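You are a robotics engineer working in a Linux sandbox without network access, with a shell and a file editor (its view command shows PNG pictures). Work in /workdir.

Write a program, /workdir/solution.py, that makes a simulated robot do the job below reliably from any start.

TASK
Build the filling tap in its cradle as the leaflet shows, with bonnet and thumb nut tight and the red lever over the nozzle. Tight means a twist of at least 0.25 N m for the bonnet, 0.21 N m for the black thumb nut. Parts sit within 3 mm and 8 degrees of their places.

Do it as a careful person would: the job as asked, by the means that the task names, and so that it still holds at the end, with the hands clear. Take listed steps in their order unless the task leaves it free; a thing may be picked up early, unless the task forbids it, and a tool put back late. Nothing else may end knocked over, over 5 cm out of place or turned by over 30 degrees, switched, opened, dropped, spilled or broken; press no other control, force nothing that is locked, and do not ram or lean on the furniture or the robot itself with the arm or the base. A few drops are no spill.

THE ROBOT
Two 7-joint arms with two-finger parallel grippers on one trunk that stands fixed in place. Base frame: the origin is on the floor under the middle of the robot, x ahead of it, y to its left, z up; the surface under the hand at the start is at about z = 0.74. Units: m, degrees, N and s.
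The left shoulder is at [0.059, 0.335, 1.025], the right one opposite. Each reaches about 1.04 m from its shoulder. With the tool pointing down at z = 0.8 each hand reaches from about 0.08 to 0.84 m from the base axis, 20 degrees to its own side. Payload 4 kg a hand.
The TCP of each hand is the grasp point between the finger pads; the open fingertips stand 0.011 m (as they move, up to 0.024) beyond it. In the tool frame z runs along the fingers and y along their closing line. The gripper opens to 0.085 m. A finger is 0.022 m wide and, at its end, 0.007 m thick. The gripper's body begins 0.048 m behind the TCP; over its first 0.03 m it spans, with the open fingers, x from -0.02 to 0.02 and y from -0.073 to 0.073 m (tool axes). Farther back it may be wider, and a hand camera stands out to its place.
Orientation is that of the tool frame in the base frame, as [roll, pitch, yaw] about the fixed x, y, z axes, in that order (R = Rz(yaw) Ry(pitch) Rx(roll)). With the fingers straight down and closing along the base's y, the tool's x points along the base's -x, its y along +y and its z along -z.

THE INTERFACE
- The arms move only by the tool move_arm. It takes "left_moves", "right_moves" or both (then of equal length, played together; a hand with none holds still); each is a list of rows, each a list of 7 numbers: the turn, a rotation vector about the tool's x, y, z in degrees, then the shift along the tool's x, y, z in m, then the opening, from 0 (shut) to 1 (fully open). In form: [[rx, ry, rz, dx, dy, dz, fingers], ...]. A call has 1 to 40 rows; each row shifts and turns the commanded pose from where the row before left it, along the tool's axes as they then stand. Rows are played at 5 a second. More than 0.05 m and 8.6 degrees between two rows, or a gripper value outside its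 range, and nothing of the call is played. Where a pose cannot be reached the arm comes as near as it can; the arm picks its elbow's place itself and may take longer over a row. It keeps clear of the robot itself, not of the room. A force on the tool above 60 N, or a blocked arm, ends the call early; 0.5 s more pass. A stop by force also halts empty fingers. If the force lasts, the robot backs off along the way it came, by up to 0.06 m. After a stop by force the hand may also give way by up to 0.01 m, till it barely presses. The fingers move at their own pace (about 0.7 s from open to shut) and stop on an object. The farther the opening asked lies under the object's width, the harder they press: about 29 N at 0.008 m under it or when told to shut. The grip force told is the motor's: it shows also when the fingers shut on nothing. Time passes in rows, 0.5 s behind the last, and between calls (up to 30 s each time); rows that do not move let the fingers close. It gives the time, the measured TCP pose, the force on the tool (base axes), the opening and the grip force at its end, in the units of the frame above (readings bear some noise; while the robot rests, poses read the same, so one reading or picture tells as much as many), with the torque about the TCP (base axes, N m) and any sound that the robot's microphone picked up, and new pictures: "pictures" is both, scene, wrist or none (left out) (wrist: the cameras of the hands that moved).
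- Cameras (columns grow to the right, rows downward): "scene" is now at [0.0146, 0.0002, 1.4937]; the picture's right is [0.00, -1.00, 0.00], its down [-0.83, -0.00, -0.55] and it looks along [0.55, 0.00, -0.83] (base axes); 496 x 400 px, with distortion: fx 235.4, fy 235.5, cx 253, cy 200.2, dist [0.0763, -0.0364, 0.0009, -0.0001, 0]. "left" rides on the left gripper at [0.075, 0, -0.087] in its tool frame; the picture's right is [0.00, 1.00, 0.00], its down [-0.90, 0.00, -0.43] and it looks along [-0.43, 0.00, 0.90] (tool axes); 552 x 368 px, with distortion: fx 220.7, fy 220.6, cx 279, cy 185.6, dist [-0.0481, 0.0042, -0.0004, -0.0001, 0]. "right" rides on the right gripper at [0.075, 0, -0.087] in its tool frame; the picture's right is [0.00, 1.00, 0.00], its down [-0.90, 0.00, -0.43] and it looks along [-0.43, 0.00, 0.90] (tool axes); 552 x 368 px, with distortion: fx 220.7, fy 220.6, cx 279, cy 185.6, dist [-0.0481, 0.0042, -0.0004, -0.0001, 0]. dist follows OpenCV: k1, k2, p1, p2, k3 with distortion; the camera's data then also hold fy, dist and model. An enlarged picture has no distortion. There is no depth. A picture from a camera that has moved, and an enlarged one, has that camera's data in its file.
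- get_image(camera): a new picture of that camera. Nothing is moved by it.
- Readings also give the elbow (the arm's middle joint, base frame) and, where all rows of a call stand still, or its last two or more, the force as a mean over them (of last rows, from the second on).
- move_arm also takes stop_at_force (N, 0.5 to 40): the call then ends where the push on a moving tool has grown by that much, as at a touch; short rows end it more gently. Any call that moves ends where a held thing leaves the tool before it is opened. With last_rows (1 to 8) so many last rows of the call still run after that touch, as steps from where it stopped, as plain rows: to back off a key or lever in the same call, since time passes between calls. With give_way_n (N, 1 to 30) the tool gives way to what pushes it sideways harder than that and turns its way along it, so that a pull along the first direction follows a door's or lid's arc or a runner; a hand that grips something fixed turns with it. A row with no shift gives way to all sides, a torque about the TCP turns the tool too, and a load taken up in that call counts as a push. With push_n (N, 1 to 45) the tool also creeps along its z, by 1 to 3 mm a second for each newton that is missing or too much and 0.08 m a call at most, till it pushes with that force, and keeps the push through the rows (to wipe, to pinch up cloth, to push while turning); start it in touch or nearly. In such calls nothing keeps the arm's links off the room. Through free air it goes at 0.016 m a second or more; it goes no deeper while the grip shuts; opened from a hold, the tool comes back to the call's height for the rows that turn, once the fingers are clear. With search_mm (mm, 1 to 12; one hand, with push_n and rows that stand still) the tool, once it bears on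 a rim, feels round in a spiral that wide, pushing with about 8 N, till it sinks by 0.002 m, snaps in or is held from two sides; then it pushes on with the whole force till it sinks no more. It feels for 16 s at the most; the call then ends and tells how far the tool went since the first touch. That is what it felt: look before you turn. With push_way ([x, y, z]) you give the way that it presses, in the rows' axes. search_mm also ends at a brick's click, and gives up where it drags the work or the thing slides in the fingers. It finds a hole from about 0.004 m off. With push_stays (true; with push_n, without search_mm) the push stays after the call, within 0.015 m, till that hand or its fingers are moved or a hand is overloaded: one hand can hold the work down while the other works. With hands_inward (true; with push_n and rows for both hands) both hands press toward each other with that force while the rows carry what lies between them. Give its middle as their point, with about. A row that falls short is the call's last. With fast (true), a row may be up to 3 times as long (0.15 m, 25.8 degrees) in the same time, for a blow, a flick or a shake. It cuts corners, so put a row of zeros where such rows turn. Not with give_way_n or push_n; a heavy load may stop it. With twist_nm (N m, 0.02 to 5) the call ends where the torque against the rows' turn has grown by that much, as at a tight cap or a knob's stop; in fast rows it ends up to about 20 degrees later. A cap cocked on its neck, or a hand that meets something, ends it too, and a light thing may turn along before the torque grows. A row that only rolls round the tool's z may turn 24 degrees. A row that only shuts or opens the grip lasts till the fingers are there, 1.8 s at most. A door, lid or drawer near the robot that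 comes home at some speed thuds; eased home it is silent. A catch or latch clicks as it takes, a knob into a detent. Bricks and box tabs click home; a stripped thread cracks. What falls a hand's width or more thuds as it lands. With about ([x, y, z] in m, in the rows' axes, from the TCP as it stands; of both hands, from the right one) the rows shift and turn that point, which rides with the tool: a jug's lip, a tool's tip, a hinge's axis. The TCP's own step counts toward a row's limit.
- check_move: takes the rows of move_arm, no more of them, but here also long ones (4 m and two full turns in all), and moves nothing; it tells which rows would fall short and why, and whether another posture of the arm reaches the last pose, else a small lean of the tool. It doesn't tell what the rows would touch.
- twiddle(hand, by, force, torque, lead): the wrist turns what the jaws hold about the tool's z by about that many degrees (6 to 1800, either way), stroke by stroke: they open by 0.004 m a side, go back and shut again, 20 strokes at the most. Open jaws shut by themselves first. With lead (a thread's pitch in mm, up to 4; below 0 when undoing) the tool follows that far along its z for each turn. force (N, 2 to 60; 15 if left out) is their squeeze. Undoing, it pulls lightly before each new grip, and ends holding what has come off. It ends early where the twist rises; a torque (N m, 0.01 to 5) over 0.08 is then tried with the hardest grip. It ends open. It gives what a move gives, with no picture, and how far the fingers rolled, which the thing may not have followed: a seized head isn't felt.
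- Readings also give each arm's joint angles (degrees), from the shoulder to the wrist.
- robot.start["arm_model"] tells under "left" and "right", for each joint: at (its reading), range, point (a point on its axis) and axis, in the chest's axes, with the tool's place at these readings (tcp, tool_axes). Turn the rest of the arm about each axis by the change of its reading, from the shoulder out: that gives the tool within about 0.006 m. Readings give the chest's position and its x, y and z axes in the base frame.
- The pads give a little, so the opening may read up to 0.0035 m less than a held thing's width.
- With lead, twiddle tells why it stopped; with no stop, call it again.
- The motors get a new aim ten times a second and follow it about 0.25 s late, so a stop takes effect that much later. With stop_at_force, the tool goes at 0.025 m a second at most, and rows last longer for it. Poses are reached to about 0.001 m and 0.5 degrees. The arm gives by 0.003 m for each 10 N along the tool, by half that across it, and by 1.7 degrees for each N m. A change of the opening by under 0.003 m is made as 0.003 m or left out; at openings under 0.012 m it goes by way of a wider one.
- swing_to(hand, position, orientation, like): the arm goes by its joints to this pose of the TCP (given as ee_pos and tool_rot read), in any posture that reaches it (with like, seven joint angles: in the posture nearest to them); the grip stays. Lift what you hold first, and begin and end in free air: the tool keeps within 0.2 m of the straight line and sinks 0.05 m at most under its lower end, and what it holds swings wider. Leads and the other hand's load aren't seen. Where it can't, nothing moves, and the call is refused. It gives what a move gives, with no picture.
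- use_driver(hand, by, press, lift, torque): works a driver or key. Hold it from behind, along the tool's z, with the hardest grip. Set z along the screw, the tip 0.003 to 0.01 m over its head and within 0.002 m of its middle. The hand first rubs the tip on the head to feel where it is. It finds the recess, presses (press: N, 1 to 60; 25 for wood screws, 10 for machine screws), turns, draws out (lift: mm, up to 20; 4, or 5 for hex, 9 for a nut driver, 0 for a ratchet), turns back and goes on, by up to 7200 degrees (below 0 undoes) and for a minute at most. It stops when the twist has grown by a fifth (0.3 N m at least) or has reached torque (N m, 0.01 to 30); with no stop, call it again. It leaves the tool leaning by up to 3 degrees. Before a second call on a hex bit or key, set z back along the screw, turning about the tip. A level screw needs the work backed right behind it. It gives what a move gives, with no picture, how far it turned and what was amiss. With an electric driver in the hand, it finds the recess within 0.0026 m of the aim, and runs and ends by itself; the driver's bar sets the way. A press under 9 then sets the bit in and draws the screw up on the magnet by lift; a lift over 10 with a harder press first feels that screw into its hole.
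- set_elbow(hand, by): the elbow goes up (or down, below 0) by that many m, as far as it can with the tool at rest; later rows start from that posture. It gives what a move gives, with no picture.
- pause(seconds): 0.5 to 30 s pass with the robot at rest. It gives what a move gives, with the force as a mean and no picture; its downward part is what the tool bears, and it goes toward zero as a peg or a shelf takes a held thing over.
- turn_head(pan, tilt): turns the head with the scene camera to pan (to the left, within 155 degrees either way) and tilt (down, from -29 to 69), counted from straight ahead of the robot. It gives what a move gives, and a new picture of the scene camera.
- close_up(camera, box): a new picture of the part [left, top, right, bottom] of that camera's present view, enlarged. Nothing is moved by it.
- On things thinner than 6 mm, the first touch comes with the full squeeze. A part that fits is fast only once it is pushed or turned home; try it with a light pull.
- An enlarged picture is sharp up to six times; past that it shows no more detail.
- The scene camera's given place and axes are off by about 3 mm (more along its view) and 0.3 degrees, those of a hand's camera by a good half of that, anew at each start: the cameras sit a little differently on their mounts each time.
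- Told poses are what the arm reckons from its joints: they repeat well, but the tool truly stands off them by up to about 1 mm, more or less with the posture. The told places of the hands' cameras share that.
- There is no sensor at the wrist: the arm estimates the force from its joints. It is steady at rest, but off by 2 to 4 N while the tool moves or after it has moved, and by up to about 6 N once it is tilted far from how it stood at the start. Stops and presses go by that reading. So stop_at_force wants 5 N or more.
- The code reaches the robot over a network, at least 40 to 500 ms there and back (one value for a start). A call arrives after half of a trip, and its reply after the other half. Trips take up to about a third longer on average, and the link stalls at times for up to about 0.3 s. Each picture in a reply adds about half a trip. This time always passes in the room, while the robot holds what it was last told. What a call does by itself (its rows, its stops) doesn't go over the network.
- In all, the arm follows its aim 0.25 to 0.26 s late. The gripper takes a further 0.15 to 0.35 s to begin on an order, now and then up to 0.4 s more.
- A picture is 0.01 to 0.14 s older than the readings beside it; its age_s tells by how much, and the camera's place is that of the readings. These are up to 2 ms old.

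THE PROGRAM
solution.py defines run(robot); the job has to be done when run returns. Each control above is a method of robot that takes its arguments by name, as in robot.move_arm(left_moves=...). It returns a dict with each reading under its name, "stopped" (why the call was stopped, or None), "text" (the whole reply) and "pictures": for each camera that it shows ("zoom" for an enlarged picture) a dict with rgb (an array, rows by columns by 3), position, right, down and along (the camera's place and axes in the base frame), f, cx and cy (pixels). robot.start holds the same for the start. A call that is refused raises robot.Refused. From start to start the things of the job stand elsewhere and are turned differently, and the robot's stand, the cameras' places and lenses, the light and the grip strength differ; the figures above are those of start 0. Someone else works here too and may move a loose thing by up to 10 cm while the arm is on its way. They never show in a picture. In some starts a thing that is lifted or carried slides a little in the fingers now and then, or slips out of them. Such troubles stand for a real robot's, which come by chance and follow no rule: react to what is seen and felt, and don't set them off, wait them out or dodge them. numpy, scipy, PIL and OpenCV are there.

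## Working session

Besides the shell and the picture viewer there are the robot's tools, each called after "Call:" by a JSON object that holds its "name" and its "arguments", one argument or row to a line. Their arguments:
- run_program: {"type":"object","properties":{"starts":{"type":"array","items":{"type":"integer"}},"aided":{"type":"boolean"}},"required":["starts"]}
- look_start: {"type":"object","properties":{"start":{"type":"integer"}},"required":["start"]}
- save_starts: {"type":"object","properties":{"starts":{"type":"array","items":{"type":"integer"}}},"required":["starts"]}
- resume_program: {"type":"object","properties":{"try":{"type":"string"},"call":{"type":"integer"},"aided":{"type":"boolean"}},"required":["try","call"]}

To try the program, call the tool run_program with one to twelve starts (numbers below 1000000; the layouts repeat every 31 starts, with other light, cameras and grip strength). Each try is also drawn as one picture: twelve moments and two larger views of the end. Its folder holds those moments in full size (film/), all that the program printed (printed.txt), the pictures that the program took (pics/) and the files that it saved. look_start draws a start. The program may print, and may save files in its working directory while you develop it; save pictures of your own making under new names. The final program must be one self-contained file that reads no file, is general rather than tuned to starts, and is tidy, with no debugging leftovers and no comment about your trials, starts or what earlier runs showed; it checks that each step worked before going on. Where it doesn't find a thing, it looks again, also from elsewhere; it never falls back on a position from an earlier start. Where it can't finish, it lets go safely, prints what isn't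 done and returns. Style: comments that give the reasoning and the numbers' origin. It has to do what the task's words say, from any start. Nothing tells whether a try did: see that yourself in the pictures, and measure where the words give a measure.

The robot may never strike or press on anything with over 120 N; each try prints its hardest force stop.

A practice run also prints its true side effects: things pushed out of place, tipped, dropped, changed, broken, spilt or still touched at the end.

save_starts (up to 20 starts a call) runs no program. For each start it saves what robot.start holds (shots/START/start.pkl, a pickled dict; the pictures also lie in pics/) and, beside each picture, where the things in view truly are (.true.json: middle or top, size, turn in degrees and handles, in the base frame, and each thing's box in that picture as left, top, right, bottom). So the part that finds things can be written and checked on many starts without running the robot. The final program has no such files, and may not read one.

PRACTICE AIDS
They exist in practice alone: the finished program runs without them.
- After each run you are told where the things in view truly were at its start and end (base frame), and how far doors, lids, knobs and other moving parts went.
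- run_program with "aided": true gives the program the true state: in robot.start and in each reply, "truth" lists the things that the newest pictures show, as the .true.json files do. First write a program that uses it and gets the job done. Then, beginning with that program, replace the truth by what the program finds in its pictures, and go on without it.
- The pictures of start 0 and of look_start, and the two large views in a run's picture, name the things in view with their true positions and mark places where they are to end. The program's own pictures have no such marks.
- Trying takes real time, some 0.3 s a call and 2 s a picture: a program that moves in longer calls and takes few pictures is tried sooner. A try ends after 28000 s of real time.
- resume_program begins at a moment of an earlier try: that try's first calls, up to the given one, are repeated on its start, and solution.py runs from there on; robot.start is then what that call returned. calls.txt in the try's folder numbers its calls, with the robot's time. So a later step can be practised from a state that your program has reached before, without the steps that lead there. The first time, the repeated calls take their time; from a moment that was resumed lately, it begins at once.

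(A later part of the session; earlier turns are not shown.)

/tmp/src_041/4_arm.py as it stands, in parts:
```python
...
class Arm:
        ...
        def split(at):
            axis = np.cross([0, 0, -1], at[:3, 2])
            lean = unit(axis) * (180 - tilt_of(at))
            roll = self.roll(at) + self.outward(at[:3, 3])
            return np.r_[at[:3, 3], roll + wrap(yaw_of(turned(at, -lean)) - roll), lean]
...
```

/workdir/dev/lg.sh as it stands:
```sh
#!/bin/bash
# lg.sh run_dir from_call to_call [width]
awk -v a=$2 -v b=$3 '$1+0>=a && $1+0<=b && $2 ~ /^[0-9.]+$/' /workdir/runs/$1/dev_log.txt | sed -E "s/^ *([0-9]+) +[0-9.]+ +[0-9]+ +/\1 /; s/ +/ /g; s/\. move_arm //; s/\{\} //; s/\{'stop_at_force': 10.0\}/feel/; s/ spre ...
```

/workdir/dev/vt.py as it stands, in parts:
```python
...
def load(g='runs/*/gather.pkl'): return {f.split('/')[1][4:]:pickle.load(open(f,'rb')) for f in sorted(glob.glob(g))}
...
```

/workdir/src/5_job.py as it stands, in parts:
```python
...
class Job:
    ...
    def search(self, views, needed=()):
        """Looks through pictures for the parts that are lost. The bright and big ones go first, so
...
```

```bash
cd /workdir; dev/lg.sh 042_start74 60 82 230; echo; dev/lg.sh 042_start81 77 240 200 | grep -v "^[0-9]* fit#" | head -120; ls runs/042_start81/*.png runs/042_start81/film 2>/dev/null | head -30
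```

```text
60 l 10 tcp [-154.78 -94.19 169.63] h 90.2 lean 0.2 gap 4.8 F [-0.9 0. -0.6] Mz -0.26 
61 l 2 tcp [-133.7 -82.87 169.63] h 90.2 lean 0.2 gap 4.8 F [0.9 1.1 1.4] Mz -0.06 
61 DROP blue seat ring [-134.03 -81.9 139.3 -0.14 -0.2 -0.]
62 l 2 tcp [-132.8 -82.87 169.33] h 90.2 lean 0.2 gap 10.7 F [1. 1.3 1.3] Mz -0.06 heard: thud
63 l 2 tcp [-132.8 -82.87 169.43] h 90.2 lean 0.2 gap 0.0 F [1. 1.4 1.3] Mz -0.08 
63 TROUBLE fit_part it slipped out of the fingers
64 l 2 tcp [-132.8 -82.87 169.33] h 90.2 lean 0.2 gap 8.1 F [1. 1.4 1.3] Mz -0.07 
64 > fit_part [blue seat ring]
65 l 5 tcp [-139.78 -95.78 190.53] h 63.5 lean 0.0 gap 85.1 F [1.2 0.3 0.9] Mz -0.01 
66 found 1s ring [-115 -83 3 0] FALLEN;
66 > make_room [blue seat ring]
66 > set_aside [blue seat ring]
66 > fetch [blue seat ring]
66 < plan [left, [[-109.65 -92.7 23.63 -60. 50. 180.], [-133.42 -94.5 34.33 180. -40. 180.]], 1.89]
66 > inspect [blue seat ring, left, -25.89]
67 l 7 tcp [-109.68 -97.44 147.03] h 111.2 lean 0.1 gap 40.0 F [-0.5 1.2 0.6] Mz 0.04 
69 l 11 tcp [-127.59 -92.46 147.03] h 36.2 lean 0.4 gap 40.0 F [0.4 1. -1.2] Mz 0.12 
70 fit#25 blue seat ring 0.66 [-115.11 -82.64 2.55 0. 90. 0.]
70 fit#26 blue seat ring 0.66 [-115.11 -82.65 2.55 0. 90. 0.]
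70 fit#27 blue seat ring 0.66 [-115.14 -82.73 3.75 -93.04 84.96 -93.03]
71 fit#28 yellow packing 0.74 [-108.3 -57.53 0. 0. 0. 0.]
71 TRUE seat ring0 [-16.5 0. 27.] yaw 0.0 tilt 5 z [10. 44.] cast -90.0
71 TRUE seat ring1 [-114.5 -83. 2.] yaw -159.0 tilt 90 z [0. 5.] cast -90.0
71 < plan [left, [[-109.45 -92.46 23.63 -60. 50. 180.], [-133.42 -94.5 34.33 180. -40. 180.]], 2.01]
72 l 20 tcp [-109.09 -93.34 148.43] h -59.9 lean 50.1 gap 40.0 F [-0.1 1.2 1.4] Mz -0.07 
73 l 26 feel tcp [-109.29 -92.54 24.03] h -59.8 lean 50.0 gap 40.0 F [-0.8 2.2 1.7] Mz -0.32 
74 l 2 tcp [-109.39 -92.54 24.33] h -59.8 lean 50.0 gap 31.8 F [-0.8 2.2 2.1] Mz -0.33 
74 > bring [left]
74 < plan [left, [[-132.72 -94.5 53.76 180. -40. 180.], [-132.72 -94.5 33.76 180. -40. 180.]], 0.08]
75 l 10 tcp [-108.79 -92.84 148.73] h -59.8 lean 50.0 gap 31.8 F [0.4 3.1 0.] Mz -0.24 
76 l 37 tcp [-86.58 -94.72 149.73] h -179.9 lean 40.3 gap 31.8 F [0.1 -0.4 -0.5] Mz 0.15 
76 > check_hold [left]
77 fit#29 blue seat ring 0.62 [-109.07 -93.93 138.52 179.83 -0.3 0.08]
77 fit#30 blue seat ring 0.35 [-111.54 -93.58 135.52 179.79 -7.71 2.43]
77 held [9.52 0.36 22.77 -0. -40. 180.]
77 TRUE seat ring0 [-16.5 0. 27.] yaw 0.0 tilt 5 z [10. 44.] cast -90.0
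77 TRUE seat ring1 [-108.5 -95. 138.] yaw -180.0 tilt 64 z [117. 160.] cast -90.0
78 fit#31 SLOT 0.75 [-156.5 -94.33 0. -0.27 0. 0.]
78 < plan [left, [[-178.43 -95.05 54.3 -5.28 -39.74 -172.19], [-178.43 -95.05 34.3 -5.28 -39.74 -172.19]], 0.08]
79 l 34 tcp [-174.08 -95.51 151.63] h -0.0 lean 38.3 gap 31.8 F [-0.4 2. 0.2] Mz -0.37 STOP row 34 the arm was blocked (upper arm on something outside); the commanded pose is now 
79 TROUBLE bring the left arm stopped in row 34 the arm was blocked (upper arm on something outside); the commanded pose is now the measured one
79 TROUBLE set_aside the left arm stopped in row 34 the arm was blocked (upper arm on something outside); the commanded pose is now the measured one
79 TROUBLE make_room the left arm stopped in row 34 the arm was blocked (upper arm on something outside); the commanded pose is now the measured one
79 TROUBLE fit_part the left arm stopped in row 34 the arm was blocked (upper arm on something outside); the commanded pose is now the measured one
79 > put_down [left]
80 l 19 tcp [22.85 70.29 149.53] h 87.7 lean 38.3 gap 31.8 F [0.4 1.3 2.4] Mz -0.07 
81 l 26 feel tcp [26.15 71.39 35.83] h 87.7 lean 38.2 gap 31.8 F [2.1 1.5 0.6] Mz -0.16 STOP row 26 F changed by as much as was asked; the commanded pose now l 
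82 l 4 feel tcp [26.44 71.9 35.03] h 87.7 lean 38.2 gap 31.8 F [1.1 2.5 -0.2] Mz -0.19 STOP row 4 F changed by as much as was asked; the commanded pose now li 

77 r 7 tcp [-40.07 -27.21 169.97] h 90.1 lean 5.8 gap 4.7 F [0.1 0.4 0.] Mz -0.24 
77 DROP blue seat ring [-40.27 -31.36 138.59 -0.28 0. -12.2]
78 r 2 tcp [-40.37 -27.11 170.07] h 90.1 lean 5.8 gap 10.9 F [0.2 0.7 0.6] Mz -0.26 heard: thud
79 r 2 tcp [-40.37 -27.11 170.07] h 90.1 lean 5.8 gap 0.0 F [0.2 0.7 0.6] Mz -0.25 heard: thud, thud
79 TROUBLE fit_part it slipped out of the fingers
80 r 2 tcp [-40.37 -27.11 170.07] h 90.1 lean 5.8 gap 8.2 F [0.3 0.8 0.6] Mz -0.25 
80 > fit_part [blue seat ring]
81 r 16 tcp [436.19 -320.14 280.97] h 75.1 lean 0.2 gap 8.2 F [-0.3 1.9 0.6] Mz -0.13 
82 l 13 tcp [-46.18 -45.52 189.93] h 64.5 lean 0.2 gap 85.0 F [0.6 0.6 0.9] Mz 0.06 
83 found 0s ring None;
83 > search_tap [blue seat ring]
84 l 8 tcp [5.42 -2.71 147.13] h 11.0 lean 0.1 gap 85.0 F [1.5 0.1 0.1] Mz 0.00 
86 l 14 tcp [26.05 -14.06 147.33] h 110.8 lean 0.2 gap 85.0 F [0.7 0.5 -0.1] Mz -0.02 
88 l 15 tcp [-403.85 -322.03 279.63] h 105.3 lean 0.3 gap 85.0 F [0.9 0.5 -0.1] Mz -0.12 
91 found 1s ring None;
95 found 2s ring None;
96 l 16 tcp [-6.73 64.07 190.03] h 65.0 lean 6.9 gap 85.0 F [0.7 1.4 0.7] Mz 0.05 
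97 found 0s ring None;
98 l 6 tcp [-173.11 13.69 190.23] h 77.1 lean 0.2 gap 85.0 F [0.6 1.3 1.5] Mz -0.10 
99 found 0s ring None;
100 l 12 tcp [-403.26 -321.63 280.93] h 105.2 lean 0.1 gap 85.0 F [1.3 -0.4 1.1] Mz -0.09 
101 r 12 tcp [192.73 17.01 189.47] h 104.1 lean 0.4 gap 85.0 F [-0.8 -0.1 -0.8] Mz -0.29 
102 found 0s ring None;
103 r 12 tcp [436.09 -320.04 280.27] h 75.1 lean 0.0 gap 85.0 F [0.5 0.9 0.1] Mz -0.17 
104 l 13 tcp [-6.63 -112.93 188.13] h 58.0 lean 0.3 gap 85.0 F [0.1 1.1 0.6] Mz 0.09 
105 found 0s ring None;
106 l 9 tcp [-301.26 -97. 189.73] h 88.5 lean 0.4 gap 85.0 F [0.9 0.6 1.7] Mz 0.09 
107 found 0s ring None;
108 l 8 tcp [-404.16 -321.03 280.13] h 105.0 lean 0.3 gap 85.0 F [1.3 0.5 0.] Mz -0.08 
109 r 8 tcp [330.47 -91.77 189.37] h 91.7 lean 0.2 gap 85.0 F [-0.8 0.3 -0.4] Mz -0.30 
110 found 0s ring None;
111 r 8 tcp [435.99 -319.94 280.17] h 75.2 lean 0.3 gap 85.0 F [-0.3 0.1 -0.3] Mz -0.08 
112 l 9 tcp [-135.13 -243.92 189.33] h 63.6 lean 0.1 gap 85.0 F [-0.8 1.6 1.] Mz -0.18 
113 found 0s ring None;
114 l 9 tcp [-403.96 -320.83 280.23] h 105.1 lean 0.3 gap 85.0 F [1. -0.7 -0.4] Mz -0.08 
115 r 9 tcp [168.51 -242.44 189.47] h 116.5 lean 0.4 gap 85.0 F [-0.8 0.7 0.2] Mz -0.12 
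116 found 0s ring None;
117 r 9 tcp [436.59 -319.23 280.27] h 75.1 lean 0.1 gap 85.0 F [-0.4 0.8 -0.9] Mz 0.02 
118 l 12 tcp [-300.53 63.2 188.83] h 88.8 lean 0.2 gap 85.0 F [0.9 0.2 -0.3] Mz 0.14 
119 found 0s ring None;
120 l 12 tcp [-403.76 -321.53 279.83] h 105.0 lean 0.2 gap 85.0 F [1.9 0.8 -0.5] Mz -0.05 
121 r 12 tcp [329.11 68.02 189.77] h 91.4 lean 0.2 gap 85.0 F [-1.4 0.2 1.] Mz -0.17 
122 found 0s ring None;
123 r 12 tcp [436.09 -319.64 280.07] h 75.0 lean 0.2 gap 85.0 F [0.3 0.7 0.1] Mz -0.18 
130 found 2s ring None;
130 > fetch [blue seat ring]
130 < plan [left, [[-14.02 -1.86 88.4 94.89 1.39 -179.3], [16.54 -5.45 83.63 89.59 -2. 180.]], 0.08]
130 > inspect [blue seat ring, left, 31.71]
131 l 14 tcp [-28.27 -3.98 145.53] h 20.2 lean 0.3 gap 13.3 F [0.6 0.8 0.8] Mz 0.04 
133 l 11 tcp [-13.75 -13.15 148.03] h 95.5 lean 0.4 gap 13.3 F [1.3 0.2 -0.4] Mz -0.13 
135 TRUE seat ring0 [-16.5 0. 27.] yaw 0.0 tilt 11 z [8. 45.] cast -90.0
135 TRUE seat ring1 [-30.5 -468. -688.] yaw 22.0 tilt 169 z [-707. -669.] cast -90.0
135 TROUBLE plan no hand can get at it
135 TROUBLE fetch no hand can get at it
135 > make_room [blue seat ring]
135 > drag [blue seat ring]
135 < plan [left, [[-17.34 -0.15 86.36 59.72 0. 180.], [-17.78 -90.15 86.36 59.72 0. 180.]], 3.31]
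136 l 6 tcp [-17.98 0.44 146.73] h 60.1 lean 0.1 gap 0.0 F [1.2 0.9 0.2] Mz 0.13 
137 l 16 feel tcp [-17.38 -0.16 76.43] h 60.1 lean 0.1 gap 0.0 F [1. 0.6 0.5] Mz -0.11 
138 l 31 {'push_n': 5} tcp [-19.79 -86.06 70.73] h 60.3 lean 0.7 gap 0.0 F [5.9 3. 7.6] Mz 0.08 
139 l 5 tcp [-17.68 -89.86 95.53] h 60.3 lean 0.2 gap 0.0 F [0.6 1. 0.8] Mz 0.02 
140 l 5 tcp [-17.58 -89.66 147.43] h 60.3 lean 0.2 gap 0.0 F [1.7 1.3 -0.1] Mz 0.11 
141 l 3 tcp [-24.75 -101.67 191.13] h 59.8 lean 0.4 gap 85.0 F [0.7 0.1 1.5] Mz 0.06 
142 found 1s ring None;
142 > search_tap [blue seat ring]
143 l 8 tcp [5.63 -3.2 146.53] h 10.8 lean 0.1 gap 85.0 F [0. 0.2 0.9] Mz 0.08 
145 l 14 tcp [26.15 -13.66 147.63] h 111.1 lean 0.2 gap 85.0 F [0.8 1.1 1.] Mz 0.05 
147 l 15 tcp [-404.26 -320.73 279.93] h 104.9 lean 0.4 gap 85.0 F [1.3 0.5 0.8] Mz 0.06 
150 found 2s ring None;
154 found 2s ring [-38 -48 16 8];
154 > fetch [blue seat ring]
154 TROUBLE plan no hand can get at it
154 > inspect [blue seat ring, left, 0]
155 l 16 tcp [-52.48 -44.34 146.73] h -11.6 lean 0.1 gap 13.3 F [0.7 2.2 0.8] Mz 0.16 
157 l 11 tcp [-44.94 -61.02 146.23] h 63.5 lean 0.1 gap 13.3 F [1.1 0.3 0.1] Mz -0.07 
158 > follow_board [left]
159 l 13 tcp [-403.36 -321.13 279.93] h 105.1 lean 0.2 gap 13.3 F [1.1 0.7 1.2] Mz 0.03 
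159 > find_board []
160 . turn_head r 0 tcp [436.69 -319.03 280.17] h 75.1 lean 0.2 gap 85.0 F [-0.4 1.4 0.1] Mz -0.22 
162 < find_board [-18.93 -69.2 0. 10.29 0. 0.]
162 TROUBLE inspect it is not where it was seen before
162 TROUBLE fetch it is not where it was seen before
162 TROUBLE fit_part it is not where it was seen before
162 > fit_part [blue seat ring]
163 l 13 tcp [-23.75 13.27 189.23] h 53.3 lean 0.1 gap 85.0 F [-0.4 0.1 0.8] Mz 0.11 
164 found 0s ring None;
164 > search_tap [blue seat ring]
165 l 8 tcp [4.63 0.46 146.33] h -0.6 lean 0.3 gap 85.0 F [0.5 0.7 2.] Mz 0.06 
167 l 14 tcp [22.84 -14.18 147.53] h 98.9 lean 0.3 gap 85.0 F [0.4 1.5 1.2] Mz -0.02 
168 > fetch [blue seat ring]
168 TROUBLE plan no hand can get at it
168 > inspect [blue seat ring, left, 0]
169 l 17 tcp [-30.05 7.59 146.73] h -23.1 lean 0.1 gap 12.9 F [1.1 -0.3 0.5] Mz 0.23 
171 l 11 tcp [-24.92 -9.69 147.93] h 51.9 lean 0.2 gap 12.9 F [1.1 1.9 -0.2] Mz 0.00 
172 > follow_board [left]
173 l 13 tcp [-424.17 -178.62 281.13] h 94.7 lean 0.1 gap 12.9 F [1. -0.5 0.5] Mz -0.01 
173 > find_board []
174 . turn_head r 0 tcp [403.26 -327.09 280.17] h 64.8 lean 0.2 gap 85.0 F [-0.4 -0.1 -0.4] Mz -0.20 
176 < find_board [0.01 0.01 0. -0. 0. 0.]
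176 TROUBLE inspect it is not where it was seen before
176 TROUBLE fetch it is not where it was seen before
176 TROUBLE fit_part it is not where it was seen before
176 > fit_part [blue seat ring]
177 l 13 tcp [-25.01 -10.18 189.53] h 52.0 lean 0.2 gap 85.0 F [0.7 1.7 0.8] Mz 0.09 
178 found 0s ring None;
178 > search_tap [blue seat ring]
179 l 8 tcp [4.29 0.82 147.13] h -0.7 lean 0.1 gap 85.0 F [0.2 0.6 1.] Mz 0.02 
181 l 14 tcp [22.32 -14.8 146.93] h 99.3 lean 0.2 gap 85.0 F [1.5 1.5 1.] Mz 0.15 
183 l 14 tcp [-424.22 -179.42 278.83] h 94.7 lean 0.3 gap 85.0 F [1.3 0.4 0.] Mz 0.11 
186 found 1s ring None;
190 found 1s ring None;
191 l 14 tcp [-10.14 68.84 189.43] h 55.2 lean 0.4 gap 85.0 F [0.9 1.9 0.5] Mz -0.02 
192 found 0s ring None;
193 l 6 tcp [-176.52 15.14 189.63] h 67.0 lean 0.1 gap 85.0 F [1.4 0.1 0.9] Mz -0.03 
194 found 0s ring None;
195 l 10 tcp [-424.05 -179.04 280.23] h 94.7 lean 0.3 gap 85.0 F [0.9 0.4 0.5] Mz 0.12 
196 r 12 tcp [191.3 16.89 189.87] h 97.0 lean 0.2 gap 85.0 F [-0.4 -0.2 0.2] Mz 0.02 
197 found 0s ring None;
198 r 12 tcp [403.34 -327.21 280.67] h 64.5 lean 0.2 gap 85.0 F [1.4 1.3 0.6] Mz -0.15 
199 l 12 tcp [-10.21 -109.04 189.13] h 43.9 lean 0.1 gap 85.0 F [-0.4 0.6 1.6] Mz 0.04 
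runs/042_start81/film.png

runs/042_start81/film:
00_0s.png
01_35s.png
02_82s.png
03_143s.png
04_209s.png
05_293s.png
06_426s.png
07_592s.png
08_781s.png
09_913s.png
10_1063s.png
11_1181s.png
```

```bash
cd /workdir; awk '$1+0>=66 && $1+0<=95' runs/042_start74/dev_log.txt | grep move_arm | sed -E 's/ +/ /g' | cut -c1-190; echo; echo "J3 extremes over all runs 041/042:"; for r in runs/04[12]_start*; do python3 - "$r" <<'E'
import sys,re
r=sys.argv[1]; m={'l':(0,''),'r':(0,'')}
for line in open(r+'/dev_log.txt'):
    g=re.search(r'\. \w+ ([lr]) .* J \[([^\]]*)\]',line)
    if g:
        j=[float(v) for v in g.group(2).split()]
        if abs(j[2])>abs(m[g.group(1)][0]): m[g.group(1)]=(j[2],line.split()[0])
print(r,m)
E
done
```

```text
 67 162.2 322 . move_arm l 7 {} tcp [-109.68 -97.44 147.03] h 111.2 lean 0.1 gap 40.0 F [-0.5 1.2 0.6] Mz 0.04 J [ 29 36 -1 84 1 60 -51] 
 69 165.4 326 . move_arm l 11 {} tcp [-127.59 -92.46 147.03] h 36.2 lean 0.4 gap 40.0 F [ 0.4 1. -1.2] Mz 0.12 J [ 15 38 -21 84 15 61 14] 
 72 174.4 341 . move_arm l 20 {} tcp [-109.09 -93.34 148.43] h -59.9 lean 50.1 gap 40.0 F [-0.1 1.2 1.4] Mz -0.07 J [ 46 40 -14 104 72 64 42] 
 73 180.2 346 . move_arm l 26 {'stop_at_force': 10.0} tcp [-109.29 -92.54 24.03] h -59.8 lean 50.0 gap 40.0 F [-0.8 2.2 1.7] Mz -0.32 J [ 48 56 -11 105 82 60 25] 
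 74 181.7 349 . move_arm l 2 {} tcp [-109.39 -92.54 24.33] h -59.8 lean 50.0 gap 31.8 F [-0.8 2.2 2.1] Mz -0.33 J [ 48 56 -11 105 82 60 25] 
 75 184.5 354 . move_arm l 10 {} tcp [-108.79 -92.84 148.73] h -59.8 lean 50.0 gap 31.8 F [0.4 3.1 0. ] Mz -0.24 J [ 46 41 -15 104 72 65 42] 
 76 192.6 366 . move_arm l 37 {} tcp [-86.58 -94.72 149.73] h -179.9 lean 40.3 gap 31.8 F [ 0.1 -0.4 -0.5] Mz 0.15 J [ 54 60 22 50 12 98 -129] 
 79 201.0 380 . move_arm l 34 {} tcp [-174.08 -95.51 151.63] h -0.0 lean 38.3 gap 31.8 F [-0.4 2. 0.2] Mz -0.37 J [-38 50 -62 105 11 34 72] STOP row 34 (left hand): the arm was blocked (uppe
 80 205.8 387 . move_arm l 19 {} tcp [ 22.85 70.29 149.53] h 87.7 lean 38.3 gap 31.8 F [0.4 1.3 2.4] Mz -0.07 J [ 58 51 30 72 9 34 -49] 
 81 211.6 396 . move_arm l 26 {'stop_at_force': 10.0} tcp [26.15 71.39 35.83] h 87.7 lean 38.2 gap 31.8 F [2.1 1.5 0.6] Mz -0.16 J [ 59 62 31 74 8 23 -54] STOP row 26 (left hand): F changed 
 82 213.2 402 . move_arm l 4 {'stop_at_force': 10.0} tcp [26.44 71.9 35.03] h 87.7 lean 38.2 gap 31.8 F [ 1.1 2.5 -0.2] Mz -0.19 J [ 58 62 31 74 7 23 -54] STOP row 4 (left hand): F changed b
 83 214.6 407 . move_arm l 2 {} tcp [26.44 71.8 35.03] h 87.7 lean 38.2 gap 44.4 F [ 0.9 2.2 -0.1] Mz -0.18 J [ 58 62 31 74 7 23 -54] 
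 84 217.1 412 . move_arm l 9 {} tcp [ 25.94 72.19 149.23] h 87.7 lean 38.2 gap 44.4 F [-0.6 1.6 0.7] Mz -0.19 J [ 58 52 30 71 8 35 -49] 
 85 221.2 416 . move_arm l 17 {} tcp [-454.9 -269.6 281.43] h 104.8 lean 0.1 gap 44.4 F [-1. 0.7 -0.7] Mz -0.12 J [ 17 -1 34 111 1 70 3] 
 86 224.8 420 . move_arm r 14 {} tcp [ 31.61 79. 188.93] h 112.8 lean 0.4 gap 84.7 F [-0.1 0.2 -0.1] Mz 0.10 J [21 62 -8 24 8 95 -2] 
 88 227.8 424 . move_arm r 3 {} tcp [ 30.91 76.1 146.33] h 107.5 lean 0.1 gap 13.7 F [-0.7 0.8 2. ] Mz 0.02 J [21 61 -8 34 7 85 -8] 
 90 230.9 427 . move_arm r 11 {} tcp [ 40.59 92.11 146.23] h -177.6 lean 0.0 gap 13.7 F [0.4 1.4 0.8] Mz 0.06 J [ 18 65 -18 27 16 90 66] 
 93 234.3 436 . move_arm r 2 {} tcp [ 26.49 90.69 146.53] h -178.2 lean 0.1 gap 13.7 F [-1.6 1.4 1.5] Mz 0.09 J [ 20 66 -17 24 16 91 65] 
 94 239.5 440 . move_arm r 22 {'stop_at_force': 10.0} tcp [25.99 90.79 45.83] h -178.2 lean 0.1 gap 13.7 F [-1.7 2.2 1. ] Mz 0.11 J [ 18 69 -17 35 16 77 63] 
 95 240.9 444 . move_arm r 2 {} tcp [25.89 90.79 45.93] h -178.7 lean 0.0 gap 5.2 F [-1.8 2.2 0.9] Mz 0.08 J [ 18 69 -17 35 16 77 63] 

J3 extremes over all runs 041/042:
runs/041_start111 {'l': (-59.0, '120'), 'r': (-28.0, '6')}
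runs/041_start62 {'l': (-26.0, '21'), 'r': (-35.0, '71')}
runs/041_start64 {'l': (-30.0, '78'), 'r': (-25.0, '6')}
runs/041_start65 {'l': (28.0, '71'), 'r': (-27.0, '135')}
runs/041_start66 {'l': (-44.0, '21'), 'r': (-29.0, '6')}
runs/041_start67 {'l': (-20.0, '21'), 'r': (-31.0, '150')}
runs/041_start68 {'l': (-34.0, '251'), 'r': (-28.0, '6')}
runs/041_start69 {'l': (28.0, '73'), 'r': (-36.0, '79')}
runs/041_start71 {'l': (-39.0, '21'), 'r': (-30.0, '6')}
runs/041_start94 {'l': (53.0, '86'), 'r': (-17.0, '6')}
runs/042_start70 {'l': (-41.0, '21'), 'r': (-32.0, '584')}
runs/042_start72 {'l': (-39.0, '21'), 'r': (-31.0, '6')}
runs/042_start74 {'l': (73.0, '513'), 'r': (-84.0, '569')}
runs/042_start76 {'l': (47.0, '594'), 'r': (-31.0, '6')}
runs/042_start77 {'l': (-26.0, '118'), 'r': (-29.0, '6')}
runs/042_start78 {'l': (-41.0, '672'), 'r': (-31.0, '6')}
runs/042_start79 {'l': (72.0, '84'), 'r': (-34.0, '932')}
runs/042_start81 {'l': (-58.0, '472'), 'r': (-41.0, '433')}
runs/042_start82 {'l': (-30.0, '400'), 'r': (-28.0, '6')}
runs/042_start95 {'l': (35.0, '162'), 'r': (-27.0, '6')}
```

```bash
cd /workdir; cat dev/spy.py | head -70; for r in runs/04[012]_start* runs/03[5-9]_start*; do python3 - "$r" <<'E'
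import sys,re,numpy as np,os
r=sys.argv[1]; out=[]
if not os.path.exists(r+'/dev_log.txt'): sys.exit()
for line in open(r+'/dev_log.txt'):
    g=re.search(r'\. \w+ (l) .* J \[([^\]]*)\]',line)
    if g:
        j=[float(v) for v in g.group(2).split()]
        out.append((round(335+420.8*np.sin(np.radians(j[1]))*np.sin(np.radians(-j[0]))),line.split()[0]))
print(r,sorted(out)[-3:])
E
done
```

```text
import pickle, time, traceback, os
from PIL import Image, ImageDraw
np.set_printoptions(precision=2,suppress=True,linewidth=220)
class D: pass
D.f=None;D.truth={};D.calls=0;D.clock=0;D.job=None;D.depth=0;D.looks=[];D.n=0;D.t0=time.time();D.last=None;D.states={};D.tag=''
STATE=None;STOP=None;ENTRY=None
def log(*a):
    if D.f is None: D.f=open('dev_log.txt','w')
    print('%4d %6.1f %5.0f'%(D.calls,D.clock,time.time()-D.t0),' '*D.depth,*a,file=D.f,flush=True)
def six(w):
    if w is None: return None
    e=Rotation.from_matrix(w[:3,:3]).as_euler('ZYX',degrees=True);return np.r_[w[:3,3],e]
def rel(w): return None if w is None else six(w if D.job.site is None else inv(D.job.site)@w)
class Spy:
    def __init__(s,r): s.r=r;s.note(r.start)
    def note(s,rep):
        D.clock=rep.get('clock',D.clock);k=0;D.last=rep
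        for t in rep.get('truth',[]) or []:
            n=t['name']
            if n=='seat ring': n+=str(k);k+=1
            D.truth[n]=dict(t,at=D.calls)
    def __getattr__(s,n):
        a=getattr(s.r,n)
        if not callable(a) or n=='Refused': return a
        def f(**k):
            rep=a(**k);D.calls+=1;s.note(rep)
            t=rep['text'];extra=t.split('clock')[0].strip()[:260].replace('\n',' ')
            snd=[l for l in t.split('\n') if 'sound' in l.lower() or 'heard' in l.lower()]
            if n!='close_up':
                side=k.get('hand') or ('left' if 'left_moves' in k else 'right');A=[x for x in D.job.arms if x.side==side][0]
                ro,pi,ya=rep[side+'_tool_rot'];P=pose(*1000*np.array(rep[side+'_ee_pos']),ya,pi,ro)
                if D.job.casting is not None: P=inv(D.job.casting)@pose(*A.error)@P
                log('.',n,side[0],len(k.get(side+'_moves',[])),{x:k[x] for x in k if x in('stop_at_force','push_n','twist_nm','search_mm','by','torque')},
                    'tcp',P[:3,3],'h %.1f lean %.1f'%(yaw_of(P),180-tilt_of(P)),'gap %.1f'%(1000*rep[side+'_finger_gap']),'F',np.array(rep[side+'_force']),'Mz %.2f'%rep[side+'_moment'][2],
                    'J',np.array(rep[side+'_joint angles']).round().astype(int),'STOP '+str(rep['stopped'])[:110].replace('stopped in ','').replace('the force on the tool','F').replace('the commanded pose is now the measured one','') if rep['stopped'] else '',extra if not rep['stopped'] else '',*snd)
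            return rep
        return f
def truths(*names):
    c=D.truth.get('valve casting')
    if not c: return
    C=pose(*1000*np.array(c['centre'][:2]),750,c['yaw'])@pose(x=-16.5)
    for n,t in D.truth.items():
        if 'yaw' in t and t['at']>=D.calls-3 and any(x in n for x in names):
            log('  TRUE',n,(inv(C)@[*1000*np.array(t['centre']),1])[:3],'yaw',wrap(t['yaw']-c['yaw']),'tilt',t['tilt'],'z',1000*np.array(t['foot_top_z'])-750,'cast',c['yaw'])
def snapshot(j):
    return dict(site=j.site,err=j.scene_error,active=j.active and j.active.side,casting=j.casting,parts=[(p.where,p.built,[p.upright,*p.fallen].index(p.stance)) for p in j.parts],
        arms=[dict(error=a.error,camera_error=a.camera_error,held=a.held,opening=a.opening,load=a.load and j.parts.index(a.load),pose=a.pose,gap=a.gap) for a in j.arms],
        lens=j.lens and {k:v for k,v in j.lens.items() if k!='rgb'})
def restore(j,s):
    j.site=s['site'];j.scene_error=s['err'];j.lens=dict(s['lens'],rgb=np.zeros((400,496,3)))
    j.active={a.side:a for a in j.arms}.get(s['active'])
    j.casting=s['casting']
    for p,(w,b,f) in zip(j.parts,s['parts']): p.where,p.built,p.stance=w,b,[p.upright,*p.fallen][f]
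    for a,d in zip(j.arms,s['arms']):
        a.pose=a.aim=pose(*d['error'])@a.pose;a.error,a.camera_error,a.held,a.opening=d['error'],d['camera_error'],d['held'],d['opening'];a.load=None if d['load'] is None else j.parts[d['load']]
def shape_name(sh):
    for p in D.job.parts:
        if p.shape is sh: return p.name
    return {id(CASTING):'CASTING',id(BALL):'BALL',id(SLOT):'SLOT',id(BOARD_EDGE):'BOARD'}.get(id(sh),'other')
def overlay(v,sh,w,txt):
    im=Image.fromarray(v.rgb.astype(np.uint8));d=ImageDraw.Draw(im);e=v.outline(sh,w)
    if len(e):
        for p,s in zip(v.pixels(carry(w,e[:,:3])),v.agreement(e,w[None],1.5)[0]): d.ellipse([p[0]-.7,p[1]-.7,p[0]+.7,p[1]+.7],fill=(0,255,255) if s>.3 else (255,0,255))
    d.text((3,15),txt,fill=(255,255,0));return im
_fit=fit
def fit(views,shape,guess,spread,frame=None):
    w,s=_fit(views,shape,guess,spread,frame)
    if D.tag!='search':
runs/040_start35 [(335, '2'), (335, '67'), (336, '414')]
runs/040_start43 [(334, '551'), (335, '2'), (335, '27')]
runs/040_start49 [(440, '86'), (451, '84'), (456, '85')]
runs/040_start50 [(221, '25'), (335, '2'), (335, '27')]
runs/040_start63 [(453, '87'), (469, '85'), (469, '86')]
runs/041_start111 [(516, '120'), (516, '122'), (517, '127')]
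runs/041_start62 [(335, '127'), (335, '2'), (335, '27')]
runs/041_start64 [(354, '52'), (359, '79'), (359, '80')]
runs/041_start65 [(335, '125'), (335, '52'), (344, '75')]
runs/041_start66 [(359, '31'), (364, '94'), (384, '52')]
runs/041_start67 [(335, '2'), (335, '282'), (335, '52')]
runs/041_start68 [(335, '428'), (335, '52'), (335, '86')]
runs/041_start69 [(335, '307'), (336, '127'), (336, '73')]
runs/041_start71 [(334, '126'), (335, '2'), (335, '27')]
runs/041_start94 [(496, '85'), (526, '83'), (526, '84')]
runs/042_start70 [(335, '53'), (339, '126'), (343, '113')]
runs/042_start72 [(335, '155'), (335, '2'), (335, '27')]
runs/042_start74 [(371, '462'), (373, '513'), (533, '79')]
runs/042_start76 [(358, '109'), (363, '31'), (380, '67')]
runs/042_start77 [(335, '193'), (335, '2'), (335, '27')]
runs/042_start78 [(378, '616'), (379, '678'), (386, '666')]
runs/042_start79 [(364, '905'), (364, '917'), (589, '77')]
runs/042_start81 [(423, '420'), (440, '478'), (440, '531')]
runs/042_start82 [(335, '27'), (335, '327'), (335, '417')]
runs/042_start95 [(335, '344'), (335, '468'), (340, '162')]
runs/035_start38 [(335, '218'), (335, '27'), (336, '73')]
runs/035_start39 [(336, '472'), (338, '437'), (340, '487')]
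runs/035_start42 [(374, '65'), (378, '398'), (394, '386')]
runs/035_start43 [(335, '2'), (335, '27'), (335, '31')]
runs/035_start44 [(335, '248'), (335, '27'), (372, '31')]
runs/035_start45 [(335, '509'), (347, '96'), (361, '53')]
runs/035_start47 [(348, '35'), (371, '56'), (384, '77')]
runs/035_start48 [(362, '407'), (364, '94'), (376, '52')]
runs/036_start63 [(474, '87'), (495, '85'), (495, '86')]
runs/036_start69 [(336, '378'), (336, '88'), (337, '124')]
runs/036_start71 [(335, '516'), (335, '522'), (335, '528')]
runs/036_start73 [(354, '242'), (359, '237'), (383, '31')]
runs/036_start75 [(335, '31'), (348, '52'), (348, '65')]
runs/036_start78 [(335, '317'), (335, '478'), (340, '73')]
runs/036_start79 [(335, '471'), (352, '99'), (357, '52')]
runs/036_start80 [(432, '181'), (465, '178'), (466, '179')]
runs/036_start81 [(335, '455'), (335, '52'), (363, '31')]
runs/036_start82 [(334, '27'), (335, '2'), (335, '291')]
runs/037_start71 [(335, '613'), (335, '621'), (335, '633')]
runs/038_start71 []
runs/039_start32 [(478, '229'), (495, '83'), (495, '84')]
runs/039_start38 [(335, '757'), (336, '86'), (337, '150')]
runs/039_start39 [(335, '2'), (335, '27'), (337, '167')]
runs/039_start43 [(513, '138'), (520, '136'), (533, '153')]
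runs/039_start44 [(335, '27'), (335, '553'), (367, '31')]
runs/039_start45 [(335, '52'), (341, '96'), (353, '31')]
runs/039_start47 [(348, '44'), (367, '65'), (378, '86')]
runs/039_start49 [(473, '93'), (490, '83'), (490, '84')]
runs/039_start50 [(335, '65'), (367, '44'), (372, '31')]
runs/039_start51 [(335, '648'), (335, '654'), (340, '303')]
```

```bash
cd /workdir; for a in "041_start94 72 90" "041_start111 112 132" "042_start79 68 86" "039_start43 130 156"; do set -- $a; echo == $1; awk -v a=$2 -v b=$3 '$1+0>=a && $1+0<=b' runs/$1/dev_log.txt | grep "move_arm\| > \|plan" | sed -E 's/ +/ /g; s/ F \[[^]]*\] Mz [-0-9.]+//; s/\. move_arm //; s/\{.stop_at_force.: 10.0\}/feel/' | cut -c1-170; python3 - $1 <<'E'
import pickle,sys
s=pickle.load(open(f'runs/{sys.argv[1]}/states.pkl','rb')); k=sorted(s)[-1]; print('site',s[k]['site'][:3,3].round(), s[k]['site'][:2,0].round(3))
E
done
```

```text
== 041_start94
 72 207.7 479 l 6 {} tcp [ 17.54 1.24 147.33] h 91.0 lean 0.6 gap 14.0 J [ 20 63 2 29 -2 88 -20] 
 73 209.9 481 l 7 {} tcp [ 26.68 -10.53 147.03] h 135.1 lean 0.3 gap 60.0 J [ 23 62 9 31 -8 87 -63] 
 75 213.3 485 l 10 {} tcp [ 30.82 5.49 147.63] h -159.5 lean 0.2 gap 60.0 J [ 23 66 17 22 -16 93 -127] 
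 76 213.3 487 > fit_part [ball stem]
 76 213.3 487 > make_room [ball stem]
 76 213.3 487 > set_aside [ball stem]
 76 213.3 487 > fetch [ball stem]
 76 213.3 487 < plan [left, [[-351.15 -148.31 17.17 -177.57 35. 180. ], [ 193.69 -45.06 65.13 120. -64.5 -180. ]], 0.09]
 76 213.3 487 > inspect [ball stem, left, 41.80]
 77 219.2 493 l 18 {} tcp [-338.82 -163.15 146.73] h 70.3 lean 0.1 gap 20.0 J [-22 35 -12 87 8 58 28] 
 79 222.9 497 l 11 {} tcp [-320.75 -157.18 147.23] h 145.3 lean 0.2 gap 20.0 J [ -8 35 8 87 -5 59 -38] 
 81 222.9 501 < plan [left, [[-352.76 -150.96 17.17 -178.61 35. 180. ], [ 193.69 -45.06 65.13 120. -64.5 -180. ]], 0.08]
 82 228.4 505 l 10 {} tcp [-351.97 -151.7 148.93] h -178.6 lean 35.0 gap 20.0 J [-31 48 4 71 -32 83 -47] 
 83 234.8 512 l 28 feel tcp [-351.87 -151.6 16.83] h -178.6 lean 35.0 gap 20.0 J [-32 59 2 75 -33 70 -40] 
 84 236.5 514 l 2 {} tcp [-351.87 -151.5 17.03] h -178.6 lean 35.0 gap 12.0 J [-32 59 2 75 -33 70 -40] 
 84 236.5 514 > bring [left]
 84 236.5 514 < plan [left, [[ 193.61 -44.92 84.98 120. -64.5 -180. ], [ 193.61 -44.92 64.98 120. -64.5 -180. ]], 0.01]
 85 239.3 519 l 10 {} tcp [-351.97 -152.5 150.03] h -178.6 lean 34.9 gap 12.0 J [-31 48 3 71 -32 83 -48] 
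 86 244.2 528 l 20 {} tcp [194.31 -43.87 188.03] h 120.0 lean 64.5 gap 12.0 J [ 75 71 53 54 17 59 -93] 
 86 244.2 528 > check_hold [left]
 87 244.2 530 < plan [left, [[ 193.84 -45.38 85.53 120. -64.5 -180. ], [ 193.84 -45.38 65.53 120. -64.5 -180. ]], 0.01]
 88 246.4 532 l 2 {} tcp [194.22 -44.77 188.63] h 120.1 lean 64.5 gap 12.0 J [ 75 71 53 54 17 59 -93] 
 89 251.6 540 l 22 feel tcp [194.02 -44.17 85.93] h 120.1 lean 64.5 gap 12.0 J [ 75 80 53 54 16 55 -100] 
 90 253.7 545 l 6 feel tcp [194.72 -44.17 65.73] h 120.1 lean 64.7 gap 12.0 J [ 74 82 52 53 16 55 -102] 
== 041_start111
 113 283.5 564 l 11 {} tcp [-91.69 -89.46 147.33] h 118.3 lean 0.2 gap 20.5 J [ 20 33 -1 90 0 57 -49] 
 115 283.5 570 < plan [left, [[-111.66 -66.77 27.62 151.43 25. 180. ], [-32.46 90. 62.82 -0. -74.5 180. ]], 0.69]
 116 288.7 575 l 9 {} tcp [-111.19 -67.14 149.13] h 151.8 lean 25.0 gap 20.5 J [ 3 42 -2 79 -23 72 -56] 
 117 294.5 581 l 26 feel tcp [-111.89 -66.95 27.53] h 151.7 lean 25.0 gap 20.5 J [ 2 52 -2 84 -25 57 -50] 
 118 295.8 586 l 2 {} tcp [-111.99 -66.85 27.63] h 151.7 lean 25.0 gap 12.2 J [ 2 52 -2 84 -25 57 -50] 
 118 295.8 586 > bring [left]
 118 295.8 586 < plan [left, [[-32.59 90. 83.54 0. -74.5 180. ], [-32.59 90. 63.54 0. -74.5 180. ]], 0.04]
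 119 298.4 591 l 10 {} tcp [-112.09 -66.85 150.63] h 151.7 lean 24.9 gap 12.2 J [ 3 42 -1 79 -23 72 -56] 
 120 304.4 603 l 27 {} tcp [-33.76 90.29 186.03] h 0.7 lean 74.7 gap 12.2 J [-26 79 -59 57 -19 64 103] 
 120 304.4 603 > check_hold [left]
 121 304.4 604 < plan [left, [[-33.64 90.21 82.64 0. -74.5 180. ], [-33.64 90.21 62.64 0. -74.5 180. ]], 0.03]
 122 305.9 606 l 2 {} tcp [-34.66 90.38 186.03] h 0.8 lean 74.7 gap 12.2 J [-26 79 -59 57 -19 64 103] 
 123 310.8 614 l 22 feel tcp [-34.06 90.49 83.03] h 0.9 lean 74.7 gap 12.2 J [-25 89 -57 54 -17 63 110] 
 124 312.6 618 l 6 feel tcp [-34.76 90.88 63.03] h -0.7 lean 74.5 gap 12.2 J [-24 91 -57 52 -16 63 112] 
 125 313.5 621 l 2 {} tcp [-34.56 90.78 63.13] h -0.6 lean 74.2 gap 12.2 J [-24 90 -57 52 -16 63 111] 
 126 314.7 625 l 2 {} tcp [-34.56 90.68 63.23] h -0.5 lean 74.2 gap 24.3 J [-24 90 -57 52 -16 63 111] 
 126 314.7 625 > fetch [ball stem]
 126 314.7 625 < plan [left, [[-15. 90. 106.44 90. 0. 180. ], [ -0.12 -0.08 111.44 -0.21 0. 180. ]], 0.01]
 126 314.7 625 > inspect [ball stem, left, 21.27]
 127 316.9 631 l 8 {} tcp [-34.46 90.38 156.53] h -0.6 lean 74.2 gap 24.3 J [-26 81 -58 56 -18 63 105] 
 128 320.2 634 l 13 {} tcp [-30.14 85.9 147.73] h 15.4 lean 0.0 gap 15.7 J [ 16 61 -15 34 14 86 50] 
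 130 323.1 637 l 11 {} tcp [-15.19 75.47 147.83] h 90.1 lean 0.2 gap 15.7 J [ 21 60 -3 36 3 84 -23] 
 132 323.1 647 < plan [left, [[-16.4 91.08 106.44 12.92 0. 180. ], [ -0.12 -0.08 111.44 89.79 0. 180. ]], 0.01]
== 042_start79
 68 189.1 351 l 8 {} tcp [-62.99 56.89 146.93] h 57.4 lean 0.3 gap 40.0 J [18 53 -1 50 1 77 14] 
 70 192.0 355 l 11 {} tcp [-45.19 58.81 147.03] h 132.6 lean 0.2 gap 40.0 J [ 24 54 14 48 -11 79 -57] 
 72 192.0 366 < plan [left, [[-62.15 71.16 25.13 165. 40. 180. ], [-232.08 -94.5 30.24 -0. -50. 180. ]], 1.90]
 73 198.6 370 l 11 {} tcp [-63. 71.39 148.93] h 164.9 lean 39.9 gap 40.0 J [ 1 62 1 43 -39 88 -69] 
 74 204.4 377 l 26 feel tcp [-62.9 71.19 24.83] h 164.8 lean 39.9 gap 39.6 J [ 2 71 2 47 -41 78 -60] 
 75 205.9 385 l 2 {} tcp [-63. 71.99 25.73] h 165.0 lean 39.9 gap 31.7 J [ 2 71 2 47 -42 78 -60] 
 75 205.9 385 > bring [left]
 75 205.9 385 < plan [left, [[-232.67 -94.5 51.32 -0. -50. 180. ], [-232.67 -94.5 31.32 -0. -50. 180. ]], 0.08]
 76 208.6 391 l 10 {} tcp [-63.2 71.19 147.53] h 165.0 lean 39.9 gap 31.7 J [ 2 62 2 44 -40 87 -68] 
 77 214.0 399 l 24 {} tcp [-257.39 -95.14 146.63] h 0.4 lean 49.8 gap 31.7 J [-50 52 -40 91 -18 63 118] 
 77 214.0 399 > check_hold [left]
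 79 214.0 402 TROUBLE plan no hand can get at it
 79 214.0 402 > put_down [left]
 80 220.4 411 l 25 {} tcp [250.64 7.2 147.03] h 105.3 lean 49.7 gap 31.7 J [ 82 75 71 52 -23 56 -64] 
 81 226.4 420 l 27 feel tcp [251.94 7.2 24.83] h 105.4 lean 50.0 gap 31.7 J [ 82 86 70 52 -27 49 -70] 
 82 227.3 423 l 2 {} tcp [251.64 7. 25.43] h 105.3 lean 49.7 gap 31.7 J [ 82 86 70 52 -27 49 -70] 
 83 228.7 426 l 2 {} tcp [251.64 7. 25.53] h 105.3 lean 49.7 gap 44.3 J [ 82 86 70 52 -27 49 -70] 
 83 228.7 426 > set_aside [black thumb nut]
 83 228.7 426 > fetch [black thumb nut]
 83 228.7 428 < plan [left, [[ -3.67 117.42 26.37 -75. 0. -180. ], [-15. 90. 26.37 60. 0. 180. ]], 0.46]
 83 228.7 428 > inspect [black thumb nut, left, -143.72]
 84 231.9 434 l 10 {} tcp [251.84 7.1 147.23] h 105.3 lean 49.7 gap 44.3 J [ 82 75 72 52 -25 56 -63] 
 85 236.7 439 l 21 {} tcp [-18.43 116.52 147.33] h 0.1 lean 1.5 gap 38.5 J [ 23 68 23 18 -22 94 74] 
== 039_start43
 130 366.0 484 l 25 {} tcp [-94.95 -99.07 147.53] h -89.9 lean 45.1 gap 39.9 J [ 88 40 57 124 18 -2 113] 
 131 372.2 490 l 26 feel tcp [-95.75 -98.87 24.13] h -89.8 lean 45.1 gap 39.9 J [ 83 60 49 125 7 -19 111] 
 132 373.9 497 l 2 {} tcp [-97.25 -99.18 25.03] h -89.8 lean 45.2 gap 32.0 J [ 83 60 50 125 6 -19 111] 
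 132 373.9 497 > bring [left]
 132 373.9 497 TROUBLE plan no hand can get at it
 132 373.9 497 > put_down [left]
 133 377.0 503 l 10 {} tcp [-95.85 -98.68 146.33] h -89.9 lean 45.1 gap 32.0 J [ 88 40 57 124 15 -2 116] 
 134 385.9 514 l 40 {} tcp [-120.38 -59.09 152.93] h -172.9 lean 44.1 gap 32.0 J [-24 44 -60 122 -55 -22 -59] 
 135 387.8 516 l 5 {} tcp [-122.39 -55.59 147.53] h -135.2 lean 45.1 gap 32.0 J [-29 52 -68 122 -59 -26 -78] 
 136 394.1 525 l 27 feel tcp [-121.49 -55.79 25.43] h -135.2 lean 45.3 gap 32.0 J [-27 75 -65 124 -35 -41 -85] 
 137 395.5 529 l 2 {} tcp [-121.39 -55.79 26.23] h -135.2 lean 45.1 gap 32.0 J [-26 75 -65 124 -36 -41 -85] 
 138 397.2 531 l 2 {} tcp [-121.39 -55.69 26.33] h -135.2 lean 45.1 gap 44.9 J [-26 75 -65 124 -36 -41 -85] 
 139 400.1 533 l 10 {} tcp [-121.79 -55.49 148.43] h -135.2 lean 45.1 gap 44.9 J [-29 52 -68 122 -60 -26 -78] 
 140 406.9 537 l 27 {} tcp [-121.88 -61.89 189.43] h 63.4 lean 0.2 gap 84.8 J [24 37 -4 74 3 69 -2] 
 141 406.9 539 > make_room [blue seat ring]
 141 406.9 539 > set_aside [blue seat ring]
 141 406.9 539 > fetch [blue seat ring]
 141 406.9 541 < plan [left, [[-117.12 -58.43 24.47 -105. 45. 180. ], [-132.58 -94.5 32.32 180. -45. 180. ]], 2.15]
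 141 406.9 541 > inspect [blue seat ring, left, -2.54]
 142 413.9 544 l 11 {} tcp [-104.28 -59.68 147.43] h 135.9 lean 0.2 gap 40.3 J [ 35 41 13 76 -10 64 -67] 
 144 417.6 547 l 11 {} tcp [-122.48 -62.09 146.93] h 60.8 lean 0.2 gap 40.3 J [23 40 -6 78 4 63 0] 
 146 417.6 552 < plan [left, [[-109.38 -57.89 26.3 -60.79 47.08 178.92], [-133.42 -94.5 34.33 180. -40. 180. ]], 2.04]
 147 428.3 558 l 23 {} tcp [-109.48 -57.89 147.03] h -60.5 lean 47.2 gap 40.3 J [48 41 -5 99 66 57 52] 
 148 434.4 561 l 26 feel tcp [-109.19 -56.68 26.73] h -60.5 lean 47.2 gap 40.3 J [ 50 54 -1 100 75 50 35] 
 149 436.4 564 l 2 {} tcp [-108.99 -56.78 27.03] h -60.8 lean 47.2 gap 31.7 J [ 50 54 -1 100 76 50 35] 
 149 436.4 564 > bring [left]
 149 436.4 564 TROUBLE plan no hand can get at it
 149 436.4 564 > put_down [left]
 150 439.4 569 l 10 {} tcp [-109.48 -56.89 148.53] h -60.7 lean 47.2 gap 31.7 J [48 40 -5 99 66 57 52] 
 151 448.0 579 l 40 {} tcp [-30.96 -92.43 154.23] h -175.4 lean 43.6 gap 0.0 J [ 29 28 -6 122 4 -13 -141] STOP row 39 (left hand): the held thing left the tool; heard: th
 152 449.7 580 l 2 {} tcp [-30.96 -92.53 154.13] h -175.4 lean 43.7 gap 7.9 J [ 29 28 -6 122 4 -13 -141] 
 153 454.2 583 l 18 {} tcp [-456.03 -270.94 280.53] h 105.3 lean 0.1 gap 7.9 J [ -89 28 -100 108 28 79 -34] 
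 154 457.9 585 r 13 {} tcp [-20.84 -94.01 189.93] h 124.3 lean 0.3 gap 85.1 J [ 26 39 -16 71 11 71 -8] 
 155 457.9 587 > make_room [blue seat ring]
 155 457.9 587 > set_aside [blue seat ring]
 155 457.9 587 > fetch [blue seat ring]
 155 457.9 590 < plan [right, [[-36.54 -88.97 24.47 -75. 45. 180. ], [-132.58 -94.5 32.32 180. -45. 180. ]], 2.57]
 155 457.9 590 > inspect [blue seat ring, right, 9.11]
 156 465.2 594 r 10 {} tcp [-47.14 -92.83 147.23] h 59.5 lean 0.1 gap 40.3 J [ 37 42 1 72 0 66 -67] Traceback (most recent call last):
  File "<stdin>", line 2, in <module>
TypeError: '<' not supported between instances of 'str' and 'int'
Traceback (most recent call last):
  File "<stdin>", line 2, in <module>
TypeError: '<' not supported between instances of 'str' and 'int'
Traceback (most recent call last):
  File "<stdin>", line 2, in <module>
TypeError: '<' not supported between instances of 'str' and 'int'
Traceback (most recent call last):
  File "<stdin>", line 2, in <module>
TypeError: '<' not supported between instances of 'str' and 'int'
```

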